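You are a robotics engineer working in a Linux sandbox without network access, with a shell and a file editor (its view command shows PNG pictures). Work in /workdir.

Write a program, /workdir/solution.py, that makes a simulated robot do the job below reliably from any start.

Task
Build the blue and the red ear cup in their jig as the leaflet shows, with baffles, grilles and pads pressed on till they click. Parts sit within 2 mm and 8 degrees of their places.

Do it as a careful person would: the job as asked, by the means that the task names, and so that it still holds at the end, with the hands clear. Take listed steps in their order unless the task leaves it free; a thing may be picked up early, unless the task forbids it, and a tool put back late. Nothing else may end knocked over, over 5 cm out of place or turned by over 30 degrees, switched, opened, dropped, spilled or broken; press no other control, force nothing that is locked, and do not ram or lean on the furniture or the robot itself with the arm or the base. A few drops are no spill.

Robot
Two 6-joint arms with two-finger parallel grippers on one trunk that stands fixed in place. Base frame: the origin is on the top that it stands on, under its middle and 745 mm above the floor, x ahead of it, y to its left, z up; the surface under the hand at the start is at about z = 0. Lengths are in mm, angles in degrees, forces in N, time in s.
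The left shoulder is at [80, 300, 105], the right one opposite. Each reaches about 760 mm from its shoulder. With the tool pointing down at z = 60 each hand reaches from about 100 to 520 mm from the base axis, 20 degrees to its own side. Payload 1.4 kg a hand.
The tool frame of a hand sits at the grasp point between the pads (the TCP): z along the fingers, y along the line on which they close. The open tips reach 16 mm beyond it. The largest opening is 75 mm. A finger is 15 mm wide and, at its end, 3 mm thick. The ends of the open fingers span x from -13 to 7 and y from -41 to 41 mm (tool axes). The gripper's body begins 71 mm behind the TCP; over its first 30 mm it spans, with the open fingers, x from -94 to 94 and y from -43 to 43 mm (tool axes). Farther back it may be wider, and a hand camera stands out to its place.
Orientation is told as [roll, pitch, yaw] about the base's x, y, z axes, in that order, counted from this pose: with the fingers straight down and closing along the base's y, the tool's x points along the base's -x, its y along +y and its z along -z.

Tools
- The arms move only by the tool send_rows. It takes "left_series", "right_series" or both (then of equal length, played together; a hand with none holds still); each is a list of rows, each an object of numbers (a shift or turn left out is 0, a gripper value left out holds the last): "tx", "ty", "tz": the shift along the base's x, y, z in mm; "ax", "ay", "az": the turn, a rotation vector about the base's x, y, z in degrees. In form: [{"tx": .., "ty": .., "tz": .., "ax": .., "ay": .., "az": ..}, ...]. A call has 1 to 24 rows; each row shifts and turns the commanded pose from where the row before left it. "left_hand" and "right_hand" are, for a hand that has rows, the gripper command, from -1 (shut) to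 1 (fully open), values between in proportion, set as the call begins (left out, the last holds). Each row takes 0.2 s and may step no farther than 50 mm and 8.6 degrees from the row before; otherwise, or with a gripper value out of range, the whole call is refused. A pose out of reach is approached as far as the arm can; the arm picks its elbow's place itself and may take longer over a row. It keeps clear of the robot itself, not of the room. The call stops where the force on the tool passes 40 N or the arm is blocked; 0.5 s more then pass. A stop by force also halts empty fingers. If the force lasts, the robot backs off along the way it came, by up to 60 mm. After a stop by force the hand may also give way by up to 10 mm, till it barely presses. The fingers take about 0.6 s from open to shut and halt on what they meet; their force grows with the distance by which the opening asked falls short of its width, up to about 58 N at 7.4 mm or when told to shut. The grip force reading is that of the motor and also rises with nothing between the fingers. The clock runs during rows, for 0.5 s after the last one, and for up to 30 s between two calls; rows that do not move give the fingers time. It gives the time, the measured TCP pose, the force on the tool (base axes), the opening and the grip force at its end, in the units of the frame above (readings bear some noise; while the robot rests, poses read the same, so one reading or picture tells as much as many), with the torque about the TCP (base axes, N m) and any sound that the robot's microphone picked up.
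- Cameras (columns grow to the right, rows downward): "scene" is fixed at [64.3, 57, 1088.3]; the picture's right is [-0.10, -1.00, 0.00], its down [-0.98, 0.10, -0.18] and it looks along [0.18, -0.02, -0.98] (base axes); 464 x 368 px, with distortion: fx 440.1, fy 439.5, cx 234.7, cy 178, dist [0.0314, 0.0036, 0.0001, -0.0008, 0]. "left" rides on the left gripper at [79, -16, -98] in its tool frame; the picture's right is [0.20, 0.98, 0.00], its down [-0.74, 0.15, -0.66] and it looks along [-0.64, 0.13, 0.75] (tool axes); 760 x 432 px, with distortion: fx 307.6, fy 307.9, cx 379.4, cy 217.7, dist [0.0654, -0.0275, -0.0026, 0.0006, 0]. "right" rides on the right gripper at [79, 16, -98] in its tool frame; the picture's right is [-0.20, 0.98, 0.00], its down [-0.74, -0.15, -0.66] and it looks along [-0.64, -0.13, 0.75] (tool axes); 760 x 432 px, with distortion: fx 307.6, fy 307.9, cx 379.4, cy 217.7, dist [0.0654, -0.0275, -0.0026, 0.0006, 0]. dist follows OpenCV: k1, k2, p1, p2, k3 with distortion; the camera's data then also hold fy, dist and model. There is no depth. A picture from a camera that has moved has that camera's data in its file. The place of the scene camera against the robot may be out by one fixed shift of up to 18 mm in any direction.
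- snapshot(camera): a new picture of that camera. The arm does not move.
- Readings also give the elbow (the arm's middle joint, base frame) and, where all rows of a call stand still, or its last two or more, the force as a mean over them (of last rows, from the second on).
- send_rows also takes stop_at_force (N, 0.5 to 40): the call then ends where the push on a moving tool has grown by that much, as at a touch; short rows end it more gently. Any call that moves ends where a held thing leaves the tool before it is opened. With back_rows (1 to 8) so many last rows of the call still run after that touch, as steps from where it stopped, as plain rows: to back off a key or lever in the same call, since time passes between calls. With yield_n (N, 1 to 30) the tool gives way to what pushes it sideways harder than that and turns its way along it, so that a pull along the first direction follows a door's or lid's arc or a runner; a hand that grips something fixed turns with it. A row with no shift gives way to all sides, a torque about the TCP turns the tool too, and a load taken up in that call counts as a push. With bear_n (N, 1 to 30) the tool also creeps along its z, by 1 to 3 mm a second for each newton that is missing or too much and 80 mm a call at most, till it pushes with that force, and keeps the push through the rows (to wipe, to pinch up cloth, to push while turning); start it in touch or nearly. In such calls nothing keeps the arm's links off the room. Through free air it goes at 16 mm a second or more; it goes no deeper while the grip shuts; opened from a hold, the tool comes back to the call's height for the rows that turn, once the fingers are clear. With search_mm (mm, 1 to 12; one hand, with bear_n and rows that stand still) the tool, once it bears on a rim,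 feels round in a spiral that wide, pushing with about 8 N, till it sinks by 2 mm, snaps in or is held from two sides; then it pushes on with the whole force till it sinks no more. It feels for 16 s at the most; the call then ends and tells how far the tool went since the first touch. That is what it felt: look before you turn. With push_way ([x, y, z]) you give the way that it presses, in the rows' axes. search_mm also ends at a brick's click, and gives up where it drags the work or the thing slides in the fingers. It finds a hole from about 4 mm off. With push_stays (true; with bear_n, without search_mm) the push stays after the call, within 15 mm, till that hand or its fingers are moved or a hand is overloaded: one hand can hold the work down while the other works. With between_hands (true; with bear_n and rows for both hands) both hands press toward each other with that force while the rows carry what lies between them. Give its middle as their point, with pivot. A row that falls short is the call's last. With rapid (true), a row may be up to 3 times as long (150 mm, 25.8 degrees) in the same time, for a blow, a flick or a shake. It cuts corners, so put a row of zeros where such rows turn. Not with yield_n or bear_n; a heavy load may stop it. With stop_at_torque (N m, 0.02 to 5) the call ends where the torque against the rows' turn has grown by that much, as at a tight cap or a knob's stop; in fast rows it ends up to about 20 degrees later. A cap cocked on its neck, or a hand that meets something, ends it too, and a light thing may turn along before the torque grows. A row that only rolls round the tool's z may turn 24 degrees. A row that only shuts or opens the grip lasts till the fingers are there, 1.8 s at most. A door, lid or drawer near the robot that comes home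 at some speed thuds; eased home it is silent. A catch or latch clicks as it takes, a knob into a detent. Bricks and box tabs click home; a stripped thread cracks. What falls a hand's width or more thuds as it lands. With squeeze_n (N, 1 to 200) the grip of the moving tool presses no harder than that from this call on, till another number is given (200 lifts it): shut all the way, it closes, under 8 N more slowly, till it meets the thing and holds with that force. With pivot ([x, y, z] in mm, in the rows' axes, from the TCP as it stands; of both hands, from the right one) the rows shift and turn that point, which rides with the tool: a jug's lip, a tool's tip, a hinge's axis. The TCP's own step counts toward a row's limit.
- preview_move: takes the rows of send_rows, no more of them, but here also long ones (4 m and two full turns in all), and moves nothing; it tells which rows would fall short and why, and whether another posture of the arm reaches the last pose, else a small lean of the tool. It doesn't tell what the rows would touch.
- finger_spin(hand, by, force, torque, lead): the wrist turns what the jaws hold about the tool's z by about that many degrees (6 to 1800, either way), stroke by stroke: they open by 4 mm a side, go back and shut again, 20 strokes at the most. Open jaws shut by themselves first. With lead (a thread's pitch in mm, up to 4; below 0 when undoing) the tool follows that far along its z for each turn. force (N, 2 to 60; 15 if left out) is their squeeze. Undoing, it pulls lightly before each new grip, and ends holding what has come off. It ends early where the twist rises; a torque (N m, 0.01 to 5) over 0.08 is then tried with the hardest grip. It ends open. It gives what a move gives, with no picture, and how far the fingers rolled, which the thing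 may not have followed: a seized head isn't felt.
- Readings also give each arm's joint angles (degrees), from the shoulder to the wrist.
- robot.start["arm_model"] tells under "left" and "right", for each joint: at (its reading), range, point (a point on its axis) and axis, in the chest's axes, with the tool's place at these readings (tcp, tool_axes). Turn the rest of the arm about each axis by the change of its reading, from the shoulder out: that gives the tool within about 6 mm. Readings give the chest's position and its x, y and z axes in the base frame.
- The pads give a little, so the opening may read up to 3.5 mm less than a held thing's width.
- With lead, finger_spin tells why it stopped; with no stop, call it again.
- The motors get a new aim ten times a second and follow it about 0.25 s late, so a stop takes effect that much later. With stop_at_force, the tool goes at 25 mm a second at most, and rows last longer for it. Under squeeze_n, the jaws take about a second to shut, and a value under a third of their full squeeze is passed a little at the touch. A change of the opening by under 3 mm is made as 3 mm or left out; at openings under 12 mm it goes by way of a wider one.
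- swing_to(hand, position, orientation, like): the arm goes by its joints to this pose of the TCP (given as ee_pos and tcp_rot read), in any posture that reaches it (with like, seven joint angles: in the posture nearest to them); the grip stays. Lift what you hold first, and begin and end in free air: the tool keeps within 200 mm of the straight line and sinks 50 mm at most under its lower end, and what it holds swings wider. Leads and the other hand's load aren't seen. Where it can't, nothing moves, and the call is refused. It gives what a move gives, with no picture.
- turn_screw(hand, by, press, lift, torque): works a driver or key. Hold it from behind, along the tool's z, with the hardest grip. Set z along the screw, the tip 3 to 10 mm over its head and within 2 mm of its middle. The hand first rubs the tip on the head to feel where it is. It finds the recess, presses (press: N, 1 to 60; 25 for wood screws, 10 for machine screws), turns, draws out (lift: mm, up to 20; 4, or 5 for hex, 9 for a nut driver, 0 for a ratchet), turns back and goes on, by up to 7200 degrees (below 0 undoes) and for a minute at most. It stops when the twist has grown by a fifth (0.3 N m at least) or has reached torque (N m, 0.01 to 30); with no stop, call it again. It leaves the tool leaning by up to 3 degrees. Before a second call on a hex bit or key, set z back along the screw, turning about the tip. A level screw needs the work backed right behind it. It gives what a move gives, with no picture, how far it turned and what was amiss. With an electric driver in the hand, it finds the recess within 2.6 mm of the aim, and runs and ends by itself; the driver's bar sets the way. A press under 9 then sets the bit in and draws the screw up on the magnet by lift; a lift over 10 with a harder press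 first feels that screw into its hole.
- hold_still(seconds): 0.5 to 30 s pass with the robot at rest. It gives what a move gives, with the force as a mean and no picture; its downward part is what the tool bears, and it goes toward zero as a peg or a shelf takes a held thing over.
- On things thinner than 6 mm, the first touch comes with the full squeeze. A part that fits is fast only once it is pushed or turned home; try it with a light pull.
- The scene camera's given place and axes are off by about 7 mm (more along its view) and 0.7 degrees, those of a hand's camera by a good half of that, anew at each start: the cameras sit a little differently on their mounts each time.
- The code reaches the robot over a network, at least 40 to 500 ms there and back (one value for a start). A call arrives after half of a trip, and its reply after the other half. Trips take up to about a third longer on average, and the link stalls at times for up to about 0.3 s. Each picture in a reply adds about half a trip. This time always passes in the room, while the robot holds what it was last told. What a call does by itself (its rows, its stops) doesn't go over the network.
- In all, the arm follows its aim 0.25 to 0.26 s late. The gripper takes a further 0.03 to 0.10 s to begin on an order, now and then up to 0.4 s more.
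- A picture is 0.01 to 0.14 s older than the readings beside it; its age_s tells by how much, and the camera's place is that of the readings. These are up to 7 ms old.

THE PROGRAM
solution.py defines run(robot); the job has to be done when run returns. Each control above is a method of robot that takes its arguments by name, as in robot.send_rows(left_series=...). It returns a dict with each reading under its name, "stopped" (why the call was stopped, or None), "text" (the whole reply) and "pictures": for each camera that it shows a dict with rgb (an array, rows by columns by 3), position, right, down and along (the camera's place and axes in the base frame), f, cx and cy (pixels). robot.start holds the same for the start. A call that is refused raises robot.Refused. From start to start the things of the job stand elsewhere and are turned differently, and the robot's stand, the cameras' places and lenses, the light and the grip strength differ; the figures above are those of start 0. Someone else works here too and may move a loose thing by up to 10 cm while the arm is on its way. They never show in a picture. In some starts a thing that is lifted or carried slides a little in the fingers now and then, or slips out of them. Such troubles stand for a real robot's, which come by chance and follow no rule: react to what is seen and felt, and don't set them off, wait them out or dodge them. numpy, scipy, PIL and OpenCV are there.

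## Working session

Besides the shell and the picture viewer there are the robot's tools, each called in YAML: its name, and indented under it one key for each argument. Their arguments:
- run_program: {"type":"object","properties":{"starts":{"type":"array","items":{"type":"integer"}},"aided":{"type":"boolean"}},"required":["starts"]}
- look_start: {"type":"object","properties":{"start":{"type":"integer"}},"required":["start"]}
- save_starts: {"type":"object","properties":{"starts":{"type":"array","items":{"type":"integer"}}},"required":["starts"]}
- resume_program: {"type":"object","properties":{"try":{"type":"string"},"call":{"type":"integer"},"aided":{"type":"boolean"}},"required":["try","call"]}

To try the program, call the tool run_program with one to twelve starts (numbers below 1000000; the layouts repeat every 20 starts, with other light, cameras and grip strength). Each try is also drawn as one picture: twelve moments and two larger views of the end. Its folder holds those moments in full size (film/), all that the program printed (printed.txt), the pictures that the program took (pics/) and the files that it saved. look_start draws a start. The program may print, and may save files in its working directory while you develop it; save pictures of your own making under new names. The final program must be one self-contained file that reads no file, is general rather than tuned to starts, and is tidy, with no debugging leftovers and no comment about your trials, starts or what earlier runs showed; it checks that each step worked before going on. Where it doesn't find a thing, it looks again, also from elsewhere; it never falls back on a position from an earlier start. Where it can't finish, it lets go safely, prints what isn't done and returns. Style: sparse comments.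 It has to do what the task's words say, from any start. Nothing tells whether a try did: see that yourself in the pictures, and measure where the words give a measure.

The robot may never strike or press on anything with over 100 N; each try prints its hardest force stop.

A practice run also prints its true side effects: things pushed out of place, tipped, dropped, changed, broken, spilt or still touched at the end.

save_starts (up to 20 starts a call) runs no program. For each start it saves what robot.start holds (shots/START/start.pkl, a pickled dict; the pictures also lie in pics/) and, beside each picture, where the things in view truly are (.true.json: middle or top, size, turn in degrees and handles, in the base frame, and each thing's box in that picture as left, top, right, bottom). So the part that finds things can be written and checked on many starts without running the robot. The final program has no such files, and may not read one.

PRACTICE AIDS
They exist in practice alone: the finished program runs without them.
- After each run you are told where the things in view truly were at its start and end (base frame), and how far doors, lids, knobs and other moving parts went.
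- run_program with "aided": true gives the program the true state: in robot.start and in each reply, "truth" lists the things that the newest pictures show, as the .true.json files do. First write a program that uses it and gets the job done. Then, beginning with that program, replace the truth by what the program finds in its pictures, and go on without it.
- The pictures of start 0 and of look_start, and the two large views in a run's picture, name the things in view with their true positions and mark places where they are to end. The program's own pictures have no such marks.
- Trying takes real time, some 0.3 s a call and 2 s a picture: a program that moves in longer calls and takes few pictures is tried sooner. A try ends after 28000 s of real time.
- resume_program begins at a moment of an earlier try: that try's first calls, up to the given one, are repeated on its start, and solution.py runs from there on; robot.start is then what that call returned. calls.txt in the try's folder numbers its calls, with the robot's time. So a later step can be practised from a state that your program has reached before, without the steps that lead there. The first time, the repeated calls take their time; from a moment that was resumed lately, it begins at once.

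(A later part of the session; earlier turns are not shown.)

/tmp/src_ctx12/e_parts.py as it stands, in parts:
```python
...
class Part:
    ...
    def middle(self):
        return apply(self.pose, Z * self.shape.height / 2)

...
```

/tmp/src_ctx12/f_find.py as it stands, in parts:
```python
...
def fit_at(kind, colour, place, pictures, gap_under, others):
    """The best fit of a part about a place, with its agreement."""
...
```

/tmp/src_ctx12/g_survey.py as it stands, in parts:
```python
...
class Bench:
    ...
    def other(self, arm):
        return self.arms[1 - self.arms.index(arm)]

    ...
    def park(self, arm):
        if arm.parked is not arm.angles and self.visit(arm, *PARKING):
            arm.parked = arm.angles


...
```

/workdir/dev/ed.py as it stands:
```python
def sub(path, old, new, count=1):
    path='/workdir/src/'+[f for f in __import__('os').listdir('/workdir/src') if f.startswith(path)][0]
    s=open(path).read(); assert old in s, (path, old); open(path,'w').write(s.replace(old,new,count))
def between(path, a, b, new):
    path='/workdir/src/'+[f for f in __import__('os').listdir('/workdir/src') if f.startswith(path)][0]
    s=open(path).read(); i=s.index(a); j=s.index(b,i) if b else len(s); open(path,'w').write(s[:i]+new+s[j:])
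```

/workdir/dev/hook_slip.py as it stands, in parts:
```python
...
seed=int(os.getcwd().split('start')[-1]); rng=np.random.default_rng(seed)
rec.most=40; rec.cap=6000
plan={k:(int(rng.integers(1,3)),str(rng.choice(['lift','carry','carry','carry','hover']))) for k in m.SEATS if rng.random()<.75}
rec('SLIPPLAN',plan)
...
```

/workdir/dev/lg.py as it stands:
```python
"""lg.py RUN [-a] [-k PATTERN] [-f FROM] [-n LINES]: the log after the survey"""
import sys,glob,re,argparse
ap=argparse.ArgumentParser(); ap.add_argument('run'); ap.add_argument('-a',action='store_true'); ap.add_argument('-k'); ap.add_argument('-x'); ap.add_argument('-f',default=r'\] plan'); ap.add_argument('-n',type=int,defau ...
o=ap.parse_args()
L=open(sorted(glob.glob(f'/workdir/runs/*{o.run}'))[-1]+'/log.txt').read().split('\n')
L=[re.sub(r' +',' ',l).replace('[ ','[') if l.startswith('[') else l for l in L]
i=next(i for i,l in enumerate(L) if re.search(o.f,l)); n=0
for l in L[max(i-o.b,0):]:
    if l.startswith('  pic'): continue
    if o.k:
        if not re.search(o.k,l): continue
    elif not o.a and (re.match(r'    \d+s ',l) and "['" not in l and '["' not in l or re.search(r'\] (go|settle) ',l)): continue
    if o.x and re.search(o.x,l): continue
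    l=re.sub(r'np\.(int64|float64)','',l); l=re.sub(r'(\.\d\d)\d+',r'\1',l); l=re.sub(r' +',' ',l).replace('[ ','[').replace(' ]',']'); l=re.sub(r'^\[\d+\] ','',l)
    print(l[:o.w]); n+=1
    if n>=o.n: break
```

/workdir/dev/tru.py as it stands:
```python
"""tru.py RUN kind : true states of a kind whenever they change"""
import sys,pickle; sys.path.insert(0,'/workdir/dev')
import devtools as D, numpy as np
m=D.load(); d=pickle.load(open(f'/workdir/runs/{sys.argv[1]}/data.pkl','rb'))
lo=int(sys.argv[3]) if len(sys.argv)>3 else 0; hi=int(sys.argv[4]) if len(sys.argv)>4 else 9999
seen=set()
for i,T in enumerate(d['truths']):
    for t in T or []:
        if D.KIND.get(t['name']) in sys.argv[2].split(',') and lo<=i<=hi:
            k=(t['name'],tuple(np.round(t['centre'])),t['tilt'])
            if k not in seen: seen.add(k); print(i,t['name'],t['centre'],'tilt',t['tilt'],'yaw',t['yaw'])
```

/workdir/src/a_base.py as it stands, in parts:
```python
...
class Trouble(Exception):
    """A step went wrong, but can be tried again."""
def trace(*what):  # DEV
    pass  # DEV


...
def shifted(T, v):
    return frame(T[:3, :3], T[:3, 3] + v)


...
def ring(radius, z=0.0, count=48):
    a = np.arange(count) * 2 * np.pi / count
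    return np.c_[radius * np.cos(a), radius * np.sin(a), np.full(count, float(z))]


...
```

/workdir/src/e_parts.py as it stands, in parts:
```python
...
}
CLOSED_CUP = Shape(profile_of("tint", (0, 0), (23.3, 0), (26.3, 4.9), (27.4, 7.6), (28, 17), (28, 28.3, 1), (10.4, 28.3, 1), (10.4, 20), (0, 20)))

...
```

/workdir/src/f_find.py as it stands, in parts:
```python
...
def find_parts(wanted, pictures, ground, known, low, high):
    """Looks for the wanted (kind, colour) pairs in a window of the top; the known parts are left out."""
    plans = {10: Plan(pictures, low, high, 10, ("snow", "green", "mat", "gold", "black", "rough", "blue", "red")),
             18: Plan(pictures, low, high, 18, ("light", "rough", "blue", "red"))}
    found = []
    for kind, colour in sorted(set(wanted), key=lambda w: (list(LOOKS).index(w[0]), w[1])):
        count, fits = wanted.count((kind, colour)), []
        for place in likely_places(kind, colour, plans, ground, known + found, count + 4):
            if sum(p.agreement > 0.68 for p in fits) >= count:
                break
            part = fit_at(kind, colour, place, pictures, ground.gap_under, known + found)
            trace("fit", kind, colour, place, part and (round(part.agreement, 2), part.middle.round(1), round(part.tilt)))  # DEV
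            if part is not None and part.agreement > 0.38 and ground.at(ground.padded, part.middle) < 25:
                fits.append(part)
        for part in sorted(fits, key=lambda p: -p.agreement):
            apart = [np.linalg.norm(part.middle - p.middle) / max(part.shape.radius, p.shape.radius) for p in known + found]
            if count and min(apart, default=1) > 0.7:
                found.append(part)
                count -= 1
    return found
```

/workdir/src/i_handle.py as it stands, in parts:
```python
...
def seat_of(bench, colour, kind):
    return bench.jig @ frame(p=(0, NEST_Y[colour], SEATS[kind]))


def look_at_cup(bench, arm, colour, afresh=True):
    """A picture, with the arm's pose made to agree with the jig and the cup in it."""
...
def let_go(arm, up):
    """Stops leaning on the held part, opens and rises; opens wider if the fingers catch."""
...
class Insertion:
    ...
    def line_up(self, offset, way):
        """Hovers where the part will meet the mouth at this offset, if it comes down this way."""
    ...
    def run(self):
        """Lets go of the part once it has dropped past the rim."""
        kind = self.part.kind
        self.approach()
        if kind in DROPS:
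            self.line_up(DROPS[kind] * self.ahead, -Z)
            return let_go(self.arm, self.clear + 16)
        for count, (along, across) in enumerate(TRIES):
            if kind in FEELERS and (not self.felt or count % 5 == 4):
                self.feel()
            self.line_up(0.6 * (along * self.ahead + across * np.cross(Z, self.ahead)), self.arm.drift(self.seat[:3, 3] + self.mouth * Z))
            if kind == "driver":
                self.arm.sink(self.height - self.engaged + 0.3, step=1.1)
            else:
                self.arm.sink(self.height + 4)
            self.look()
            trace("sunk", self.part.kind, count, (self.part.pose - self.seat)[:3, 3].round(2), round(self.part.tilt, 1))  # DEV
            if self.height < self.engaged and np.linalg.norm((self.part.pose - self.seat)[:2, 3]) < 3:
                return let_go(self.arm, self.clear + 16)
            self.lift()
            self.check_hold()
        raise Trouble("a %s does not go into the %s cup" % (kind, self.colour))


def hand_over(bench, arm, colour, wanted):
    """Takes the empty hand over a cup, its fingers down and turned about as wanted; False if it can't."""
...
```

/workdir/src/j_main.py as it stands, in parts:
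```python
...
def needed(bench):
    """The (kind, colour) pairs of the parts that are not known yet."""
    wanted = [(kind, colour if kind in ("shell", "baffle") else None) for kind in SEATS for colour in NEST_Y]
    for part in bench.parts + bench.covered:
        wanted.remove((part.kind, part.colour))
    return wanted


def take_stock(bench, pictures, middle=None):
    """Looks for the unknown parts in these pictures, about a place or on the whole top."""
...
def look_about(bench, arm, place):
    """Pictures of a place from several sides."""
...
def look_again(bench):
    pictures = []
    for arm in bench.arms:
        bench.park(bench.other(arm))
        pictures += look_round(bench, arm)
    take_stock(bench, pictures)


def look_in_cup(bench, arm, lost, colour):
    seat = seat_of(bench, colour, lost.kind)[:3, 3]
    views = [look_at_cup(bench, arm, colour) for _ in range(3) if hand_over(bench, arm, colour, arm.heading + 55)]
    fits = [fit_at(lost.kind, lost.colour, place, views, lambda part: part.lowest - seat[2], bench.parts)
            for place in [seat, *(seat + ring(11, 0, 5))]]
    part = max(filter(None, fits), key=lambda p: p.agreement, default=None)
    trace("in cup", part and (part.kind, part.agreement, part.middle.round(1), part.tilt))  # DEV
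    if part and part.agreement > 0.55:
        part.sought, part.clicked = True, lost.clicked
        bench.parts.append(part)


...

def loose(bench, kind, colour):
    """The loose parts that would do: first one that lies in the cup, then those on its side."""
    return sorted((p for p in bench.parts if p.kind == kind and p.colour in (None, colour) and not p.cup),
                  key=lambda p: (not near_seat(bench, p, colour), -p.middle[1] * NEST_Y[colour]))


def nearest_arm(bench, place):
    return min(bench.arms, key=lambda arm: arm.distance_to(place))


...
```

```bash
cd /workdir; python dev/tru.py 046_start110 driver 160 | head -12; python dev/lg.py 046_start110 -f 'FAKESLIP driver' -n 30 -k 'fit|found|TROUBLE|plan'; echo; python dev/lg.py 046_start113 -f 'FAKESLIP driver' -n 24 -k 'fit|found|TROUBLE|plan|sight'; echo;  python dev/lg.py 046_start109 -f 'step grille' -n 24 -k 'fit|found|TROUBLE|plan|sight'; echo; python dev/tru.py 046_start111 baffle | head -40
```

```text
160 speaker driver [305.0, 182.0, 12.0] tilt 180 yaw 18.0
160 speaker driver [243.0, -499.0, 6.0] tilt 0 yaw -120.0
175 speaker driver [242.0, -499.0, 28.0] tilt 0 yaw -120.0
176 speaker driver [292.0, 18.0, 67.0] tilt 0 yaw -17.0
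177 speaker driver [295.0, 16.0, 48.0] tilt 1 yaw -18.0
178 speaker driver [298.0, 14.0, 43.0] tilt 1 yaw -18.0
179 speaker driver [297.0, 17.0, 44.0] tilt 1 yaw -18.0
180 speaker driver [296.0, 17.0, 44.0] tilt 1 yaw -18.0
181 speaker driver [296.0, 17.0, 40.0] tilt 2 yaw -18.0
182 speaker driver [296.0, 17.0, 36.0] tilt 0 yaw -18.0
TROUBLE a driver has slipped out
fit driver None [626. -616.37 10.] ((0.2), array([630.3, -621.2, 12.3]), 31)
plan driver blue [244. -501. 6.] 1.1 ('right', (0), 4)
fit driver None [626. -616.37 10.] ((0.2), array([629.1, -620. , 3.9]), 6)
fit driver None [320. -12.37 10.] ((0.18), array([326.2, -9.8, 16.3]), 33)
fit driver None [318. 49.63 10.] ((0.23), array([323.2, 49.9, 12.6]), 31)
fit driver None [298. -24.37 10.] ((0.16), array([297.1, -20.8, 19.3]), 38)
TROUBLE no driver was found for the red cup
fit driver None [626. -616.37 10.] ((0.21), array([632.4, -621.7, 6.]), 18)
fit driver None [320. -12.37 10.] ((0.17), array([325.6, -10.1, 15.2]), 30)
fit driver None [318. 49.63 10.] ((0.23), array([320.1, 51.7, 15.5]), 41)
fit driver None [296. -20.37 10.] ((0.17), array([295.5, -20. , 18.6]), 37)
TROUBLE no driver was found for the red cup
fit driver None [626. -614.37 10.] ((0.21), array([631. , -621.7, 6.9]), 19)
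fit driver None [320. -12.37 10.] ((0.17), array([326. , -10. , 15.6]), 31)
fit driver None [318. 49.63 10.] ((0.22), array([322.5, 49.4, 12.6]), 29)
fit driver None [298. -24.37 10.] ((0.15), array([300. , -21.7, 18.9]), 39)
TROUBLE no driver was found for the red cup
fit driver None [626. -616.37 10.] ((0.21), array([630.9, -621.4, 6.8]), 19)
fit driver None [320. -12.37 10.] ((0.17), array([326.4, -12. , 16.]), 32)
fit driver None [318. 49.63 10.] ((0.22), array([322.9, 50.2, 13.6]), 34)
fit driver None [298. -24.37 10.] ((0.16), array([297.9, -31.9, 14.6]), 20)
TROUBLE no driver was found for the red cup
fit driver None [626. -616.37 10.] ((0.22), array([631.2, -621.5, 6.4]), 18)
fit driver None [320. -12.37 10.] ((0.18), array([326.1, -10.5, 16.]), 33)
fit driver None [318. 49.63 10.] ((0.22), array([322.3, 49.9, 12.9]), 30)
fit driver None [298. -24.37 10.] ((0.15), array([298.5, -23.7, 20.1]), 42)
TROUBLE no driver was found for the red cup
fit driver None [626. -616.37 10.] ((0.2), array([630.4, -621.3, 12.4]), 32)
fit driver None [320. -12.37 10.] ((0.16), array([326.3, -10.1, 15.9]), 32)

TROUBLE a driver has slipped out
fit driver None [574.21 -164.49 10.] ((0.73), array([572.9, -163.8, 5.]), 0)
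found driver None [572.9 -163.8 5.] 0 0.73
plan driver red [573. -164. 5.] inf None
plan aside driver [573. -164. 5.] None
TROUBLE a driver is not where it was
fit driver None [574.91 -165.77 10.] ((0.75), array([572.5, -163.6, 5.2]), 1)
found driver None [572.5 -163.6 5.2] 1 0.75
plan driver red [572. -164. 5.] inf None
plan aside driver [572. -164. 5.] None
TROUBLE a driver is not where it was
fit driver None [574.47 -165.61 10.] ((0.76), array([572.7, -163.4, 4.8]), 1)
found driver None [572.7 -163.4 4.8] 1 0.76
plan driver red [573. -163. 5.] inf None
plan aside driver [573. -163. 5.] None
TROUBLE a driver is not where it was
fit driver None [574.71 -165.44 10.] ((0.73), array([573.2, -164. , 4.7]), 1)
found driver None [573.2 -164. 4.7] 1 0.73
plan driver red [573. -164. 5.] inf None
plan aside driver [573. -164. 5.] None
TROUBLE a driver is not where it was
fit driver None [575.23 -165.95 10.] ((0.75), array([573.6, -163.5, 4.5]), 1)
found driver None [573.6 -163.5 4.5] 1 0.75
plan driver red [574. -163. 5.] inf None

plan grille blue [319. 466. 15.] 1.8 ('left', (45), 4)
 sight grille pic 220 agr 0.52 at [319.6 467.5 14.8] tilt 1.5 moved [0.2 1.7 -0.4] TRUE [317.0, 465.0, 16.0] t0 y-90.0
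 sight grille pic 221 agr 0.65 at [320.3 466.3 15.2] tilt 0.1 moved [0.7 -1.1 0.5] TRUE [317.0, 465.0, 16.0] t0 y-90.0
 sight grille pic 221 agr 0.57 at [319.5 465.4 17.] tilt 1.6 moved [1. -0.4 -0.8] TRUE [317.0, 465.0, 16.0] t0 y-90.0
 sight grille pic 221 agr 0.36 at [320.9 468.5 12.] tilt 0.1 moved [0.2 -0.5 0.3] TRUE [317.0, 465.0, 16.0] t0 y-90.0
 sight grille pic 222 agr 0.99 at [319.8 466.1 35.] tilt 0.4 moved [-0. -0. 0.4] TRUE [317.0, 464.0, 35.0] t0 y-90.0
 sight grille pic 222 agr 0.99 at [319.7 465.9 35.2] tilt 0.5 moved [-0.1 -0.2 0.7] TRUE [317.0, 464.0, 35.0] t0 y-90.0
 sight shell pic 223 agr 0.95 at [297.9 167.5 22.8] tilt 0.0 moved [-0. -0.5 0.] TRUE [297.0, 166.0, 20.0] t0 y13.0
 sight grille pic 223 agr 0.88 at [297.8 164.6 69.] tilt 0.2 moved [-0.1 0. 0.1] TRUE [297.0, 163.0, 69.0] t0 y-165.0
 sight grille pic 223 agr 0.89 at [297.7 164.7 69.1] tilt 0.2 moved [-0.2 0. 0.2] TRUE [297.0, 163.0, 69.0] t0 y-165.0
 sight shell pic 224 agr 0.94 at [297.9 167.4 22.7] tilt 0.0 moved [-0. -0.5 -0.] TRUE [297.0, 166.0, 20.0] t0 y13.0
 sight grille pic 224 agr 0.93 at [296.6 165.4 50.6] tilt 0.4 moved [-0.1 0.1 0.1] TRUE [296.0, 165.0, 50.0] t0 y-164.0
 sight grille pic 224 agr 0.95 at [296.5 165.4 50.7] tilt 0.6 moved [-0.1 0.1 0.2] TRUE [296.0, 165.0, 50.0] t0 y-164.0
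 sight shell pic 225 agr 0.87 at [297.3 166.9 22.7] tilt 0.0 moved [-0.6 -1. -0.] TRUE [297.0, 166.0, 20.0] t0 y13.0
 sight grille pic 225 agr 0.98 at [298.9 168.7 48.9] tilt 0.5 moved [-0. -0. 0.] TRUE [298.0, 167.0, 49.0] t0 y-165.0
 sight grille pic 225 agr 0.98 at [298.9 168.7 48.9] tilt 0.7 moved [-0. 0. 0.] TRUE [298.0, 167.0, 49.0] t0 y-165.0
 sight shell pic 226 agr 0.77 at [297.8 168. 22.7] tilt 0.0 moved [-0.1 0. -0.] TRUE [297.0, 166.0, 20.0] t0 y13.0
 sight grille pic 226 agr 0.95 at [298.4 167.7 48.7] tilt 0.5 moved [0. 0. 0.] TRUE [297.0, 166.0, 49.0] t0 y-164.0
 sight grille pic 226 agr 0.95 at [298.4 167.7 48.8] tilt 0.6 moved [-0. 0. 0.1] TRUE [297.0, 166.0, 49.0] t0 y-164.0
 sight shell pic 227 agr 0.86 at [297.9 167.4 22.7] tilt 0.0 moved [0. -0.5 -0.] TRUE [297.0, 166.0, 20.0] t0 y13.0
 sight grille pic 227 agr 0.67 at [298.7 167.8 41.9] tilt 0.0 moved [0.7 -0.1 1.2] TRUE [297.0, 167.0, 42.0] t0 y-164.0
 sight grille pic 227 agr 0.69 at [299.3 167.6 42.] tilt 2.2 moved [1.3 -0.2 -0.7] TRUE [297.0, 167.0, 42.0] t0 y-164.0
 sight grille pic 227 agr 0.33 at [298.1 167.6 47.9] tilt 4.5 moved [0.1 -0.8 -0.9] TRUE [297.0, 167.0, 42.0] t0 y-164.0
 sight shell pic 228 agr 0.86 at [297.9 167.4 22.7] tilt 0.0 moved [-0. -0.5 -0.] TRUE [297.0, 166.0, 20.0] t0 y13.0

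0 baffle ring [399.0, 410.0, 18.0] tilt 0 yaw -90.0
0 baffle ring [399.0, -280.0, 18.0] tilt 0 yaw -90.0
126 baffle ring [398.0, 410.0, 38.0] tilt 0 yaw -90.0
127 baffle ring [351.0, 393.0, 18.0] tilt 163 yaw -85.0
132 baffle ring [352.0, 393.0, 42.0] tilt 164 yaw -85.0
133 baffle ring [293.0, 115.0, 64.0] tilt 179 yaw -41.0
134 baffle ring [297.0, 118.0, 45.0] tilt 179 yaw -40.0
135 baffle ring [297.0, 118.0, 43.0] tilt 179 yaw -39.0
136 baffle ring [297.0, 118.0, 36.0] tilt 180 yaw -39.0
137 baffle ring [297.0, 117.0, 36.0] tilt 180 yaw -39.0
140 baffle ring [303.0, 120.0, 61.0] tilt 179 yaw -30.0
141 baffle ring [151.0, -1.0, 31.0] tilt 179 yaw 15.0
142 baffle ring [148.0, 0.0, 4.0] tilt 180 yaw 17.0
145 baffle ring [149.0, 1.0, 24.0] tilt 179 yaw 17.0
146 baffle ring [299.0, 120.0, 61.0] tilt 180 yaw 31.0
147 baffle ring [297.0, 117.0, 43.0] tilt 179 yaw 31.0
148 baffle ring [298.0, 117.0, 41.0] tilt 179 yaw 32.0
149 baffle ring [298.0, 117.0, 36.0] tilt 180 yaw 32.0
153 baffle ring [300.0, 120.0, 36.0] tilt 180 yaw 44.0
155 baffle ring [301.0, 119.0, 59.0] tilt 180 yaw 44.0
156 baffle ring [296.0, 117.0, 61.0] tilt 179 yaw -136.0
157 baffle ring [297.0, 116.0, 45.0] tilt 179 yaw -136.0
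158 baffle ring [298.0, 117.0, 42.0] tilt 179 yaw -135.0
159 baffle ring [297.0, 116.0, 42.0] tilt 179 yaw -136.0
160 baffle ring [297.0, 117.0, 42.0] tilt 179 yaw -135.0
168 baffle ring [299.0, 118.0, 36.0] tilt 180 yaw -135.0
172 baffle ring [300.0, 117.0, 36.0] tilt 180 yaw -135.0
174 baffle ring [299.0, 117.0, 57.0] tilt 180 yaw -135.0
175 baffle ring [298.0, 117.0, 62.0] tilt 180 yaw -149.0
176 baffle ring [298.0, 117.0, 45.0] tilt 179 yaw -149.0
178 baffle ring [298.0, 116.0, 42.0] tilt 179 yaw -148.0
179 baffle ring [298.0, 116.0, 41.0] tilt 179 yaw -148.0
183 baffle ring [297.0, 116.0, 36.0] tilt 180 yaw -149.0
184 baffle ring [298.0, 116.0, 36.0] tilt 180 yaw -149.0
187 baffle ring [298.0, 114.0, 59.0] tilt 179 yaw -159.0
188 baffle ring [297.0, 117.0, 65.0] tilt 179 yaw -171.0
189 baffle ring [298.0, 118.0, 45.0] tilt 179 yaw -171.0
190 baffle ring [299.0, 117.0, 43.0] tilt 179 yaw -170.0
191 baffle ring [298.0, 118.0, 41.0] tilt 179 yaw -170.0
195 baffle ring [298.0, 117.0, 59.0] tilt 180 yaw -171.0
```

```bash
cd /workdir; python dev/lg.py 046_start109 -f 'FAKESLIP driver' -n 60 -k '\] (fit|found|TROUBLE|plan)'; python dev/lg.py 046_start109 -f 'FAKESLIP baffle' -n 40 -k '\] (fit|found|TROUBLE|plan|gripped)|left the tool|FAKE' -w 220; python dev/fin.py 046_start109
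```

```text
TROUBLE a driver has slipped out
fit driver None [340.76 377.76 10.] ((0.89), array([340.1, 375.9, 9.1]), 1)
found driver None [340.1 375.9 9.1] 1 0.89
plan driver blue [340. 376. 9.] 2.2 ('left', (0), 4)
plan driver red [378. -359. 6.] 2.8 ('right', (345), 4)
plan grille blue [319. 466. 15.] 1.8 ('left', (45), 4)
plan grille red [316. -234. 16.] 3.5 ('right', (15), 4)
plan grille red [297. 64. 48.] 3.1 ('left', (285), 4)
TROUBLE a grille is not where it was
fit grille None [327.42 195.95 10.] ((0.56), array([317.2, 188.3, 17.5]), 28)
fit grille None [303.42 209.95 10.] ((0.07), array([302.4, 210.8, 11.7]), 1)
fit grille None [325.42 27.95 10.] ((0.26), array([323.2, 34.3, 15.]), 19)
fit grille None [267.42 25.95 10.] ((0.23), array([270.2, 27.5, 10.8]), 9)
fit grille None [297.42 23.95 10.] ((0.1), array([297.8, 27.5, 14.2]), 20)
fit grille None [265.42 147.95 18.] ((0.23), array([269.8, 149.7, 17.]), 13)
found grille None [317.2 188.3 17.5] 28 0.56
plan grille red [317. 188. 18.] inf None
plan aside grille [317. 188. 18.] None
TROUBLE a grille is not where it was
fit grille None [301.2 94.28 18.] ((0.56), array([299.8, 82.2, 17.2]), 23)
fit grille None [327.2 206.28 10.] ((0.17), array([324.2, 202.4, 16.3]), 19)
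fit grille None [297.2 138.28 10.] ((0.4), array([298.4, 147.9, 16.4]), 12)
fit grille None [267.2 88.28 18.] ((0.16), array([270.2, 84.6, 16.2]), 1)
fit grille None [259.2 62.28 10.] ((0.2), array([257.8, 60.3, 17.4]), 17)
fit grille None [331.2 54.28 10.] ((0.1), array([332.1, 56. , 17.4]), 17)
fit grille None [199.2 266.28 18.] ((0.01), array([202.5, 265.1, 8.7]), 14)
fit grille None [337.2 154.28 10.] ((0.07), array([337. , 154. , 17.2]), 18)
found grille None [298.4 147.9 16.4] 12 0.4
plan grille red [298. 148. 16.] inf None
plan aside grille [298. 148. 16.] None
TROUBLE a grille is not where it was
fit grille None [324.36 27.85 10.] ((0.45), array([318.7, 37.7, 15.4]), 21)
fit grille None [296.36 27.85 10.] ((0.09), array([299. , 31. , 15.9]), 16)
fit grille None [328.36 201.85 10.] ((0.22), array([324.5, 196.5, 16.3]), 22)
fit grille None [174.36 33.85 18.] ((0.13), array([175.6, 31. , 9.7]), 20)
fit grille None [268.36 27.85 10.] ((0.28), array([270.3, 30.6, 14.2]), 15)
fit grille None [258.36 73.85 18.] ((0.12), array([259.3, 72.6, 17.3]), 17)
fit grille None [334.36 53.85 10.] ((0.1), array([330.6, 54.6, 11.3]), 0)
found grille None [318.7 37.7 15.4] 21 0.45
plan grille red [319. 38. 15.] inf None
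plan aside grille [319. 38. 15.] None
TROUBLE a grille is not where it was
fit grille None [330.73 31.7 10.] ((0.19), array([326.3, 34.4, 14.8]), 18)
fit grille None [296.73 137.7 18.] ((0.57), array([294.3, 150.8, 19.2]), 22)
fit grille None [266.73 25.7 10.] ((0.21), array([272. , 28.5, 15.]), 17)
fit grille None [266.73 143.7 18.] ((0.15), array([270. , 146.8, 17.9]), 13)
fit grille None [336.73 61.7 10.] ((0.06), array([336.4, 61.7, 18.2]), 3)
fit grille None [334.73 89.7 10.] ((0.07), array([330.9, 91.1, 18.2]), 16)
plan pad blue [184. 293. 9.] 6.9 ('left', (300), -14)
plan pad red [160. 7. 9.] 0.6 ('left', (345), 4)
FAKESLIP baffle lift [400.6, 413.1, 49.9]
TROUBLE a baffle has slipped out
fit baffle blue [406.52 416.48 18.] ((0.85), array([406.3, 416.7, 12.1]), 6)
found baffle blue [406.3 416.7 12.1] 6 0.85
plan baffle blue [406. 417. 12.] 4.3 ('left', (88.45), 4)
gripped baffle 56 54.5
plan baffle red [399. -229. 18.] 3.4 ('right', (15), 4)
gripped baffle 56 54.7
plan driver blue [232. 556. 5.] 1.0 ('left', (90), 4)
gripped driver 40 38.7
FAKESLIP driver carry [338.7, 296.0, 77.6]
TROUBLE a driver has slipped out
fit driver None [340.76 377.76 10.] ((0.89), array([340.1, 375.9, 9.1]), 1)
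found driver None [340.1 375.9 9.1] 1 0.89
plan driver blue [340. 376. 9.] 2.2 ('left', (0), 4)
gripped driver 40 38.3
plan driver red [378. -359. 6.] 2.8 ('right', (345), 4)
gripped driver 40 38.3
plan grille blue [319. 466. 15.] 1.8 ('left', (45), 4)
gripped grille 45 43.9
plan grille red [316. -234. 16.] 3.5 ('right', (15), 4)
gripped grille 45 43.6
plan grille red [297. 64. 48.] 3.1 ('left', (285), 4)
TROUBLE a grille is not where it was
fit grille None [327.42 195.95 10.] ((0.56), array([317.2, 188.3, 17.5]), 28)
fit grille None [303.42 209.95 10.] ((0.07), array([302.4, 210.8, 11.7]), 1)
fit grille None [325.42 27.95 10.] ((0.26), array([323.2, 34.3, 15.]), 19)
fit grille None [267.42 25.95 10.] ((0.23), array([270.2, 27.5, 10.8]), 9)
fit grille None [297.42 23.95 10.] ((0.1), array([297.8, 27.5, 14.2]), 20)
fit grille None [265.42 147.95 18.] ((0.23), array([269.8, 149.7, 17.]), 13)
found grille None [317.2 188.3 17.5] 28 0.56
plan grille red [317. 188. 18.] inf None
plan aside grille [317. 188. 18.] None
TROUBLE a grille is not where it was
fit grille None [301.2 94.28 18.] ((0.56), array([299.8, 82.2, 17.2]), 23)
fit grille None [327.2 206.28 10.] ((0.17), array([324.2, 202.4, 16.3]), 19)
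fit grille None [297.2 138.28 10.] ((0.4), array([298.4, 147.9, 16.4]), 12)
fit grille None [267.2 88.28 18.] ((0.16), array([270.2, 84.6, 16.2]), 1)
fit grille None [259.2 62.28 10.] ((0.2), array([257.8, 60.3, 17.4]), 17)
fit grille None [331.2 54.28 10.] ((0.1), array([332.1, 56. , 17.4]), 17)
046_start109 blue: sh le bo90 ba dr gr pa | red: sh le bo-89 ba dr gr pa
```

```bash
cd /workdir; PYTHONPATH=dev python - <<'E'
from ed import *
sub('i','''            self.line_up(DROPS[kind] * self.ahead, -Z)
            return let_go(self.arm, self.clear + 16)
''','''            self.line_up(DROPS[kind] * self.ahead, -Z)
            fall = self.height - self.engaged
            let_go(self.arm, self.clear + 16)
            self.part.pose = shifted(self.part.pose, -fall * Z)
            return
''')
sub('f','''            if part is not None and part.agreement > 0.38 and ground.at(ground.padded, part.middle) < 25:
                fits.append(part)''','''            if part is not None and part.agreement > 0.38 and ground.at(ground.padded, part.middle) < 25 and all(
                    np.linalg.norm((part.middle - p.middle)[:2]) > NEST_OUTER + part.shape.radius / 3 for p in known if p.cup):
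                fits.append(part)''')
E
python dev/lg.py 046_start111 -f 'FAKESLIP baffle' -n 60 -k '\] (fit|found|TROUBLE|plan|gripped|rests|press)|stopped' -w 200
```

```text
TROUBLE a baffle has slipped out
fit baffle blue [352.13 391.15 18.] ((0.8), array([350.7, 392.4, 16.]), 17)
found baffle blue [350.7 392.4 16.] 17 0.8
plan baffle blue [351. 392. 16.] 3.9 ('left', (322.31), 9)
gripped baffle 56 55.0
rests baffle [-0.01 -0. 0.15] 0.2 -0.0 0.09 0
press 5 [0.3 -0.4 3.2 0.4 0.6 0.5] [-0.6 0.2 9.8]
press 10 [0.4 -0.6 3.5 0.3 0.6 0.6] [0.3 -0.6 17.7]
press 15 [0.1 -0.7 3.6 0.2 0.7 0.6] [-0.1 -0.3 22.8]
press 20 [-1.7 0.2 1.7 0.4 1.1 0.5] [1.1 -0.7 28.3]
press 25 [-2.4 0.5 -0.4 0.6 1.5 0.6] [-1.3 0.8 35.3]
 858s l n6 tip [295.7 114.5 43.8] F [0.4 -0.3 4.2] gap 35.5 ['stops so far: 1, the hardest at 41 N', 'stopped in row 5 (left hand): the force on the tool passed its limit at 41 N (the readings are fro
press 5 [0.8 -0.5 3.8 0.2 0.1 -0.1] [-0.7 0.6 10.5]
press 10 [0.9 -0.1 3.8 0.3 -0. -0.1] [0.5 -0.7 17.8]
press 15 [-0.2 1.1 3.1 0.5 0.1 -0.1] [1.5 -1.1 24.2]
press 20 [-0.9 1.9 0.3 0.8 0.4 -0.1] [2.3 -2.1 29.3]
press 25 [-0.8 2.4 0. 1. 0.4 -0.1] [1.1 0.3 36.]
 886s l n6 tip [299.3 117.6 44.3] F [0.3 -0.5 5.1] gap 35.5 ['stops so far: 2, the hardest at 42 N', 'stopped in row 4 (left hand): the force on the tool passed its limit at 42 N (the readings are fro
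TROUBLE a baffle does not sit well in the blue cup
plan baffle blue [297. 116. 34.] 10.5 ('left', (255), 4)
plan aside baffle [297. 116. 34.] ('right', (345), 17, array([150., 0., 1.]))
gripped baffle 56 54.1
plan baffle blue [149. -0. 3.] 4.0 ('left', (180), 4)
gripped baffle 56 55.0
rests baffle [0.31 0.02 0.99] 0.4 -0.28 1.08 0
press 5 [0.9 0.6 2.3 0.6 0.5 0.4] [3.3 -2.8 11.1]
press 10 [1.1 0.9 2.7 0.6 0.4 0.4] [1.9 -1.5 18.]
press 15 [1. 1. 2.7 0.7 0.4 0.4] [0.7 0. 24.]
press 20 [-0.5 3. -0.6 1.2 0.9 0.5] [-0.2 0.6 28.1]
press 25 [-0.4 3.2 -1.4 1.4 1. 0.5] [-1.7 1. 35.2]
 1033s l n6 tip [298.8 118.6 43.9] F [-0.3 1. 4.1] gap 35.2 ['stops so far: 3, the hardest at 42 N', 'stopped in row 4 (left hand): the force on the tool passed its limit at 42 N (the readings are fro
press 5 [-0. -0. 2.4 0.2 0.6 0.1] [0.9 -2.1 10.7]
press 10 [-0.4 0.2 2.5 0.2 0.6 0.] [1.7 -0.9 18.]
press 15 [-0.5 -0.1 2.6 0.1 0.6 0.1] [-1.3 0.5 24.1]
press 20 [-2.5 0.9 -0.2 0.4 1.2 0.1] [1.3 -0.9 28.7]
press 25 [-3.5 0.6 -1.4 0.5 1.4 0.] [3. -2.6 36.8]
TROUBLE a baffle does not sit well in the blue cup
plan baffle blue [297. 116. 34.] 12.5 ('right', (345), 17)
gripped baffle 56 47.4
TROUBLE the fingers caught on something by a baffle
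plan baffle blue [297. 116. 33.] 14.7 ('left', (120), 4)
gripped baffle 56 55.0
rests baffle [0.32 0.88 1.35] 4.2 -0.14 3.97 0
rests baffle [0.48 -1.06 1.56] 4.3 0.01 4.28 0
rests baffle [0.54 -0.02 2.05] 4.4 -0.22 3.82 0
press 2 [0.7 0.4 1.7 1. 0.8 1.] [-0.5 0.9 4.2]
press 4 [0.7 0.3 1.9 0.9 0.8 1.] [-1.5 1.6 6.4]
rests baffle [0.57 -0.59 1.93] 4.3 -0.45 4.37 0
rests baffle [1.3 0.42 1.51] 3.9 -0.52 4.28 0
press 4 [-0.1 -0.1 2.2 0.6 1.2 0.] [-0.9 1.2 7.]
press 8 [0.6 0.2 2.4 0.6 1. 0.1] [-1.5 0.4 13.5]
press 12 [0.7 0.1 2. 0.7 1. 0.1] [-0.8 0.1 18.5]
rests baffle [1.03 -0.1 1.82] 4.2 -1.08 3.26 0
rests baffle [1.9 0.3 1.45] 4.2 -0.99 4.78 0
TROUBLE a baffle does not sit well in the blue cup
plan baffle blue [299. 116. 34.] 14.0 ('right', (135), 13)
gripped baffle 56 47.4
TROUBLE the fingers caught on something by a baffle
plan baffle blue [299. 119. 34.] 15.3 ('left', (330), 4)
gripped baffle 56 54.4
```

```bash
cd /workdir; PYTHONPATH=dev python - <<'E'
from ed import *
between('j','def look_in_cup(','def loose(','''def look_in_cup(bench, lost, colour):
    seat = seat_of(bench, colour, lost.kind)[:3, 3]
    arm = nearest_arm(bench, seat)
    bench.park(bench.other(arm))
    views = [look_at_cup(bench, arm, colour) for _ in range(3) if hand_over(bench, arm, colour, arm.heading + 55)]
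    fits = [fit_at(lost.kind, lost.colour, place, views, lambda part: part.lowest - seat[2], bench.parts)
            for place in [seat, *(seat + ring(11, 0, 5))]]
    part = max(filter(None, fits), key=lambda p: p.agreement, default=None)
    trace("in cup", part and (part.kind, part.agreement, part.middle.round(1), part.tilt))  # DEV
    if part and part.agreement > 0.55:
        part.sought, part.clicked = True, lost.clicked
        bench.parts.append(part)


def search(bench, kind, colour):
    """Looks for lost parts: where they were last seen, in a cup there, and all over the top."""
    while bench.lost:
        part = bench.lost.pop()
        arm = nearest_arm(bench, part.middle)
        bench.park(bench.other(arm))
        take_stock(bench, look_about(bench, arm, part.middle), part.middle)
        for cup in NEST_Y:
            if (part.kind, part.colour) in needed(bench) and np.linalg.norm((part.pose - seat_of(bench, cup, kind))[:2, 3]) < 60:
                look_in_cup(bench, part, cup)
        if (part.kind, part.colour) in needed(bench):
            look_again(bench)
    if not loose(bench, kind, colour):
        look_again(bench)
    if not loose(bench, kind, colour):
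        look_in_cup(bench, Part(kind, colour if kind in TINTED else None, None), colour)
    if not loose(bench, kind, colour):
        raise Trouble("no %s was found for the %s cup" % (kind, colour))


''')
sub('j','''colour if kind in ("shell", "baffle") else None) for kind''','''colour if kind in TINTED else None) for kind''')
sub('e','''CLOSED_CUP = ''','''TINTED = ("shell", "baffle")
CLOSED_CUP = ''')
E
sed -i "s/if rng.random()<.75/if rng.random()<.45/; s/\['lift','carry','carry','carry','hover'\]/['lift','lift','carry','hover','hover']/" dev/hook_slip.py; cp dev/hook_slip.py dev/hook.py; sed -i 's/rec.most=40/rec.most=14/' dev/hook.py
```

```text
(no output)
```

run_program:
  starts: [114,115,116,117,118,119]
  aided: true

```text
start 114: the program ran to its end; ended at 1608 s after 1440 calls; force stops 0; side effects: none; picture: runs/047_start114/film.png
truly, at the start (base frame, mm): cup shell middle [450.0, 134.0, 17.0], turned -7.0 degrees; lamp lens middle [386.0, 250.0, 11.0], turned 21.0 degrees; round lamp board middle [166.0, 320.0, 7.0], turned -106.0 degrees; cup shell middle [452.0, -26.0, 12.0], turned 61.0 degrees; round lamp board middle [417.0, -137.0, 7.0], turned 70.0 degrees; speaker driver middle [468.0, 60.0, 6.0], turned -82.0 degrees; baffle ring middle [399.0, 310.0, 18.0], turned -90.0 degrees; speaker grille middle [317.0, 315.0, 16.0], turned -90.0 degrees; ear pad middle [385.0, 430.0, 8.0], turned 56.0 degrees; baffle ring middle [399.0, -380.0, 18.0], turned -90.0 degrees; speaker grille middle [319.0, -326.0, 12.0], turned -87.0 degrees; ear pad middle [240.0, -57.0, 15.0], turned 121.0 degrees; small pad carton middle [657.0, 445.0, 50.0], turned -92.0 degrees; leaflet middle [619.0, -68.0, 133.0], turned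 -87.0 degrees; small driver carton middle [657.0, -505.0, 50.0], turned -95.0 degrees
truly, at the end (base frame, mm): cup shell middle [297.0, 18.0, 20.0], turned 65.0 degrees; cup shell middle [296.0, -87.0, 20.0], turned 32.0 degrees; baffle ring middle [297.0, 18.0, 33.0], turned -140.0 degrees; speaker grille middle [297.0, 18.0, 41.0], turned 177.0 degrees; ear pad middle [297.0, 18.0, 46.0], turned -8.0 degrees; baffle ring middle [296.0, -87.0, 33.0], turned -32.0 degrees; speaker grille middle [296.0, -87.0, 41.0], turned -90.0 degrees; ear pad middle [296.0, -87.0, 46.0], turned 147.0 degrees; small pad carton middle [657.0, 445.0, 50.0], turned -92.0 degrees; small driver carton middle [657.0, -505.0, 50.0], turned -95.0 degrees
Trying again: a lens has slipped out
Trying again: a board is not where it was
Trying again: a grille has slipped out
Trying again: a grille is not where it was
Both cups are built.

start 115: the program ran to its end; ended at 1228 s after 1036 calls; force stops 0; side effects: none; picture: runs/047_start115/film.png
truly, at the start (base frame, mm): cup shell middle [282.0, 179.0, 18.0], turned 7.0 degrees; lamp lens middle [350.0, -58.0, 5.0], turned -98.0 degrees; round lamp board middle [421.0, 132.0, 7.0], turned -90.0 degrees; speaker driver middle [297.0, 107.0, 14.0], turned 25.0 degrees; cup shell middle [439.0, 44.0, 12.0], turned -41.0 degrees; lamp lens middle [357.0, 38.0, 9.0], turned 87.0 degrees; round lamp board middle [469.0, -34.0, 7.0], turned 136.0 degrees; speaker driver middle [289.0, -47.0, 10.0], turned 177.0 degrees; baffle ring middle [399.0, 410.0, 18.0], turned -90.0 degrees; speaker grille middle [317.0, 415.0, 16.0], turned -90.0 degrees; ear pad middle [358.0, 321.0, 14.0], turned -48.0 degrees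; baffle ring middle [399.0, -280.0, 18.0], turned -90.0 degrees; ear pad middle [462.0, -188.0, 12.0], turned 97.0 degrees; small driver carton middle [657.0, -405.0, 50.0], turned -95.0 degrees; leaflet middle [613.0, 34.0, 133.0], turned -92.0 degrees; small pad carton middle [657.0, 545.0, 50.0], turned -92.0 degrees
truly, at the end (base frame, mm): cup shell middle [296.0, 118.0, 20.0], turned 44.0 degrees; cup shell middle [296.0, 13.0, 20.0], turned -79.0 degrees; baffle ring middle [296.0, 118.0, 33.0], turned -144.0 degrees; speaker grille middle [296.0, 118.0, 41.0], turned -158.0 degrees; ear pad middle [296.0, 118.0, 46.0], turned -118.0 degrees; baffle ring middle [296.0, 13.0, 33.0], turned -39.0 degrees; speaker grille middle [296.0, 13.0, 41.0], turned -38.0 degrees; ear pad middle [296.0, 13.0, 46.0], turned -177.0 degrees; small driver carton middle [657.0, -405.0, 50.0], turned -95.0 degrees
Trying again: a driver has slipped out
Trying again: a pad has slipped out
Both cups are built.

start 116: the program ran to its end; ended at 1116 s after 951 calls; force stops 0; side effects: none; picture: runs/047_start116/film.png
truly, at the start (base frame, mm): cup shell middle [153.0, 186.0, 12.0], turned -116.0 degrees; lamp lens middle [388.0, -3.0, 5.0], turned -7.0 degrees; round lamp board middle [216.0, 315.0, 7.0], turned -156.0 degrees; speaker driver middle [545.0, 218.0, 6.0], turned 155.0 degrees; cup shell middle [152.0, -101.0, 12.0], turned -68.0 degrees; lamp lens middle [418.0, -52.0, 5.0], turned 146.0 degrees; round lamp board middle [430.0, -110.0, 7.0], turned -152.0 degrees; speaker driver middle [450.0, 17.0, 6.0], turned 106.0 degrees; baffle ring middle [398.0, 310.0, 18.0], turned -85.0 degrees; speaker grille middle [363.0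, 207.0, 10.0], turned -79.0 degrees; ear pad middle [200.0, 91.0, 8.0], turned -48.0 degrees; baffle ring middle [399.0, -380.0, 18.0], turned -90.0 degrees; speaker grille middle [314.0, -287.0, 10.0], turned -84.0 degrees; ear pad middle [390.0, -232.0, 14.0], turned -166.0 degrees; small pad carton middle [657.0, 445.0, 50.0], turned -92.0 degrees; leaflet middle [614.0, -66.0, 133.0], turned -92.0 degrees
truly, at the end (base frame, mm): cup shell middle [297.0, 18.0, 20.0], turned -136.0 degrees; cup shell middle [297.0, -86.0, 20.0], turned -59.0 degrees; baffle ring middle [297.0, 18.0, 33.0], turned -135.0 degrees; speaker grille middle [297.0, 18.0, 41.0], turned -113.0 degrees; ear pad middle [297.0, 18.0, 46.0], turned -40.0 degrees; baffle ring middle [297.0, -86.0, 33.0], turned -33.0 degrees; speaker grille middle [297.0, -86.0, 41.0], turned -10.0 degrees; ear pad middle [297.0, -86.0, 46.0], turned -166.0 degrees; small pad carton middle [657.0, 445.0, 50.0], turned -92.0 degrees; small driver carton middle [657.0, -505.0, 50.0], turned -95.0 degrees
Trying again: a shell is not where it was
Trying again: a shell has slipped out
Trying again: the fingers caught on something by a driver
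Trying again: a grille has slipped out
Trying again: a pad has slipped out
Both cups are built.

start 117: the program ran to its end; ended at 4116 s after 4044 calls; force stops 0; side effects: ec lens red is still touched; picture: runs/047_start117/film.png
truly, at the start (base frame, mm): cup shell middle [236.0, -58.0, 19.0], turned -20.0 degrees; lamp lens middle [247.0, 301.0, 11.0], turned 43.0 degrees; round lamp board middle [298.0, 512.0, 7.0], turned -3.0 degrees; speaker driver middle [73.0, 166.0, 6.0], turned 141.0 degrees; cup shell middle [360.0, 20.0, 12.0], turned -167.0 degrees; lamp lens middle [424.0, -324.0, 5.0], turned -91.0 degrees; round lamp board middle [216.0, 80.0, 15.0], turned -135.0 degrees; speaker driver middle [366.0, 108.0, 6.0], turned -79.0 degrees; baffle ring middle [349.0, 411.0, 18.0], turned -89.0 degrees; speaker grille middle [267.0, 415.0, 16.0], turned -90.0 degrees; ear pad middle [323.0, 326.0, 14.0], turned -143.0 degrees; baffle ring middle [348.0, -279.0, 18.0], turned -93.0 degrees; speaker grille middle [291.0, -190.0, 10.0], turned -94.0 degrees; ear pad middle [414.0, -192.0, 12.0], turned -176.0 degrees; leaflet middle [535.0, 118.0, 133.0], turned -98.0 degrees; small driver carton middle [607.0, -405.0, 50.0], turned -95.0 degrees
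truly, at the end (base frame, mm): cup shell middle [247.0, 116.0, 20.0], turned 10.0 degrees; lamp lens middle [247.0, 116.0, 14.0], turned 61.0 degrees; round lamp board middle [298.0, 512.0, 7.0], turned -3.0 degrees; speaker driver middle [73.0, 166.0, 6.0], turned 141.0 degrees; cup shell middle [247.0, 12.0, 20.0], turned 175.0 degrees; lamp lens middle [250.0, 113.0, 25.0], turned -52.0 degrees; round lamp board middle [344.0, -419.0, 7.0], turned 156.0 degrees; speaker driver middle [366.0, 108.0, 6.0], turned -79.0 degrees; baffle ring middle [349.0, 411.0, 18.0], turned -89.0 degrees; speaker grille middle [267.0, 415.0, 16.0], turned -90.0 degrees; ear pad middle [323.0, 326.0, 14.0], turned -143.0 degrees; baffle ring middle [348.0, -279.0, 18.0], turned -93.0 degrees; speaker grille middle [291.0, -190.0, 10.0], turned -94.0 degrees; ear pad middle [414.0, -192.0, 12.0], turned -176.0 degrees; leaflet middle [535.0, 118.0, 133.0], turned -98.0 degrees; small driver carton middle [607.0, -405.0, 50.0], turned -95.0 degrees
Trying again: a lens has slipped out
Trying again: a lens is not where it was
Trying again: a lens is not where it was
Trying again: a lens is not where it was
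Trying again: a lens is not where it was
Trying again: a lens is not where it was
Trying again: a lens is not where it was
Trying again: a lens does not go into the blue cup
Trying again: a lens does not go into the blue cup
EXC

start 118: the program ran to its end; ended at 1019 s after 683 calls; force stops 0; side effects: none; picture: runs/047_start118/film.png
truly, at the start (base frame, mm): cup shell middle [381.0, 180.0, 12.0], turned 100.0 degrees; lamp lens middle [176.0, 190.0, 5.0], turned -57.0 degrees; round lamp board middle [348.0, 59.0, 7.0], turned 7.0 degrees; speaker driver middle [202.0, 22.0, 14.0], turned -43.0 degrees; cup shell middle [405.0, -94.0, 16.0], turned -150.0 degrees; lamp lens middle [171.0, 109.0, 5.0], turned -4.0 degrees; round lamp board middle [429.0, -7.0, 7.0], turned -75.0 degrees; speaker driver middle [193.0, -87.0, 6.0], turned 124.0 degrees; baffle ring middle [349.0, 410.0, 18.0], turned -90.0 degrees; speaker grille middle [328.0, 323.0, 10.0], turned -61.0 degrees; ear pad middle [541.0, 317.0, 8.0], turned 38.0 degrees; baffle ring middle [348.0, -281.0, 18.0], turned -90.0 degrees; speaker grille middle [339.0, -195.0, 10.0], turned -122.0 degrees; ear pad middle [310.0, -21.0, 14.0], turned 83.0 degrees; small driver carton middle [607.0, -405.0, 50.0], turned -95.0 degrees; leaflet middle [583.0, 25.0, 133.0], turned -91.0 degrees
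truly, at the end (base frame, mm): cup shell middle [246.0, 118.0, 20.0], turned 71.0 degrees; round lamp board middle [245.0, 117.0, 21.0], turned 90.0 degrees; speaker driver middle [272.0, 522.0, 6.0], turned 47.0 degrees; cup shell middle [246.0, 12.0, 20.0], turned -92.0 degrees; lamp lens middle [246.0, 13.0, 14.0], turned -85.0 degrees; round lamp board middle [429.0, -5.0, 7.0], turned -75.0 degrees; speaker driver middle [193.0, -87.0, 6.0], turned 124.0 degrees; baffle ring middle [349.0, 410.0, 18.0], turned -90.0 degrees; speaker grille middle [328.0, 323.0, 10.0], turned -61.0 degrees; ear pad middle [541.0, 317.0, 8.0], turned 38.0 degrees; baffle ring middle [348.0, -281.0, 18.0], turned -90.0 degrees; speaker grille middle [339.0, -195.0, 10.0], turned -122.0 degrees; leaflet middle [583.0, 25.0, 133.0], turned -91.0 degrees; small pad carton middle [607.0, 545.0, 50.0], turned -92.0 degrees
Trying again: a board has slipped out
Trying again: a board is not where it was
Trying again: a board is not where it was
Trying again: a board is not where it was
Trying again: a board is not where it was
Trying again: a board is not where it was
Trying again: a board is not where it was
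Trying again: a board is not where it was
Trying again: a board is not where it was
Trying again: a board is not where it was
Trying again: a board is not where it was
Trying again: a board is not where it was
Trying again: a board is not where it was
Trying again: a board is not where it was
EXC

start 119: the program ran to its end; ended at 2820 s after 1975 calls; force stops 0; side effects: none; picture: runs/047_start119/film.png
truly, at the start (base frame, mm): cup shell middle [356.0, 94.0, 17.0], turned -113.0 degrees; lamp lens middle [290.0, -80.0, 13.0], turned 35.0 degrees; round lamp board middle [181.0, 64.0, 7.0], turned 14.0 degrees; speaker driver middle [144.0, 217.0, 6.0], turned 0.0 degrees; cup shell middle [439.0, 34.0, 12.0], turned 93.0 degrees; lamp lens middle [447.0, -124.0, 5.0], turned -59.0 degrees; round lamp board middle [183.0, -75.0, 7.0], turned 84.0 degrees; speaker driver middle [151.0, -326.0, 6.0], turned 132.0 degrees; baffle ring middle [399.0, 310.0, 18.0], turned -90.0 degrees; speaker grille middle [317.0, 315.0, 16.0], turned -90.0 degrees; ear pad middle [330.0, 202.0, 14.0], turned -7.0 degrees; baffle ring middle [399.0, -380.0, 18.0], turned -90.0 degrees; speaker grille middle [324.0, -322.0, 12.0], turned -76.0 degrees; ear pad middle [322.0, -500.0, 8.0], turned 7.0 degrees; small pad carton middle [657.0, 445.0, 50.0], turned -92.0 degrees; leaflet middle [599.0, -18.0, 133.0], turned -91.0 degrees
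truly, at the end (base frame, mm): 
Trying again: a baffle has slipped out
Trying again: a driver has slipped out
Trying again: no driver was found for the red cup
Trying again: no driver was found for the red cup
Trying again: no driver was found for the red cup
Trying again: no driver was found for the red cup
Trying again: no driver was found for the red cup
Trying again: no driver was found for the red cup
Trying again: no driver was found for the red cup
Trying again: no driver was found for the red cup
Trying again: no driver was found for the red cup
Trying again: no driver was found for the red cup
Trying again: no driver was found for the red cup
Trying again: no driver was found for the red cup
EXC
```

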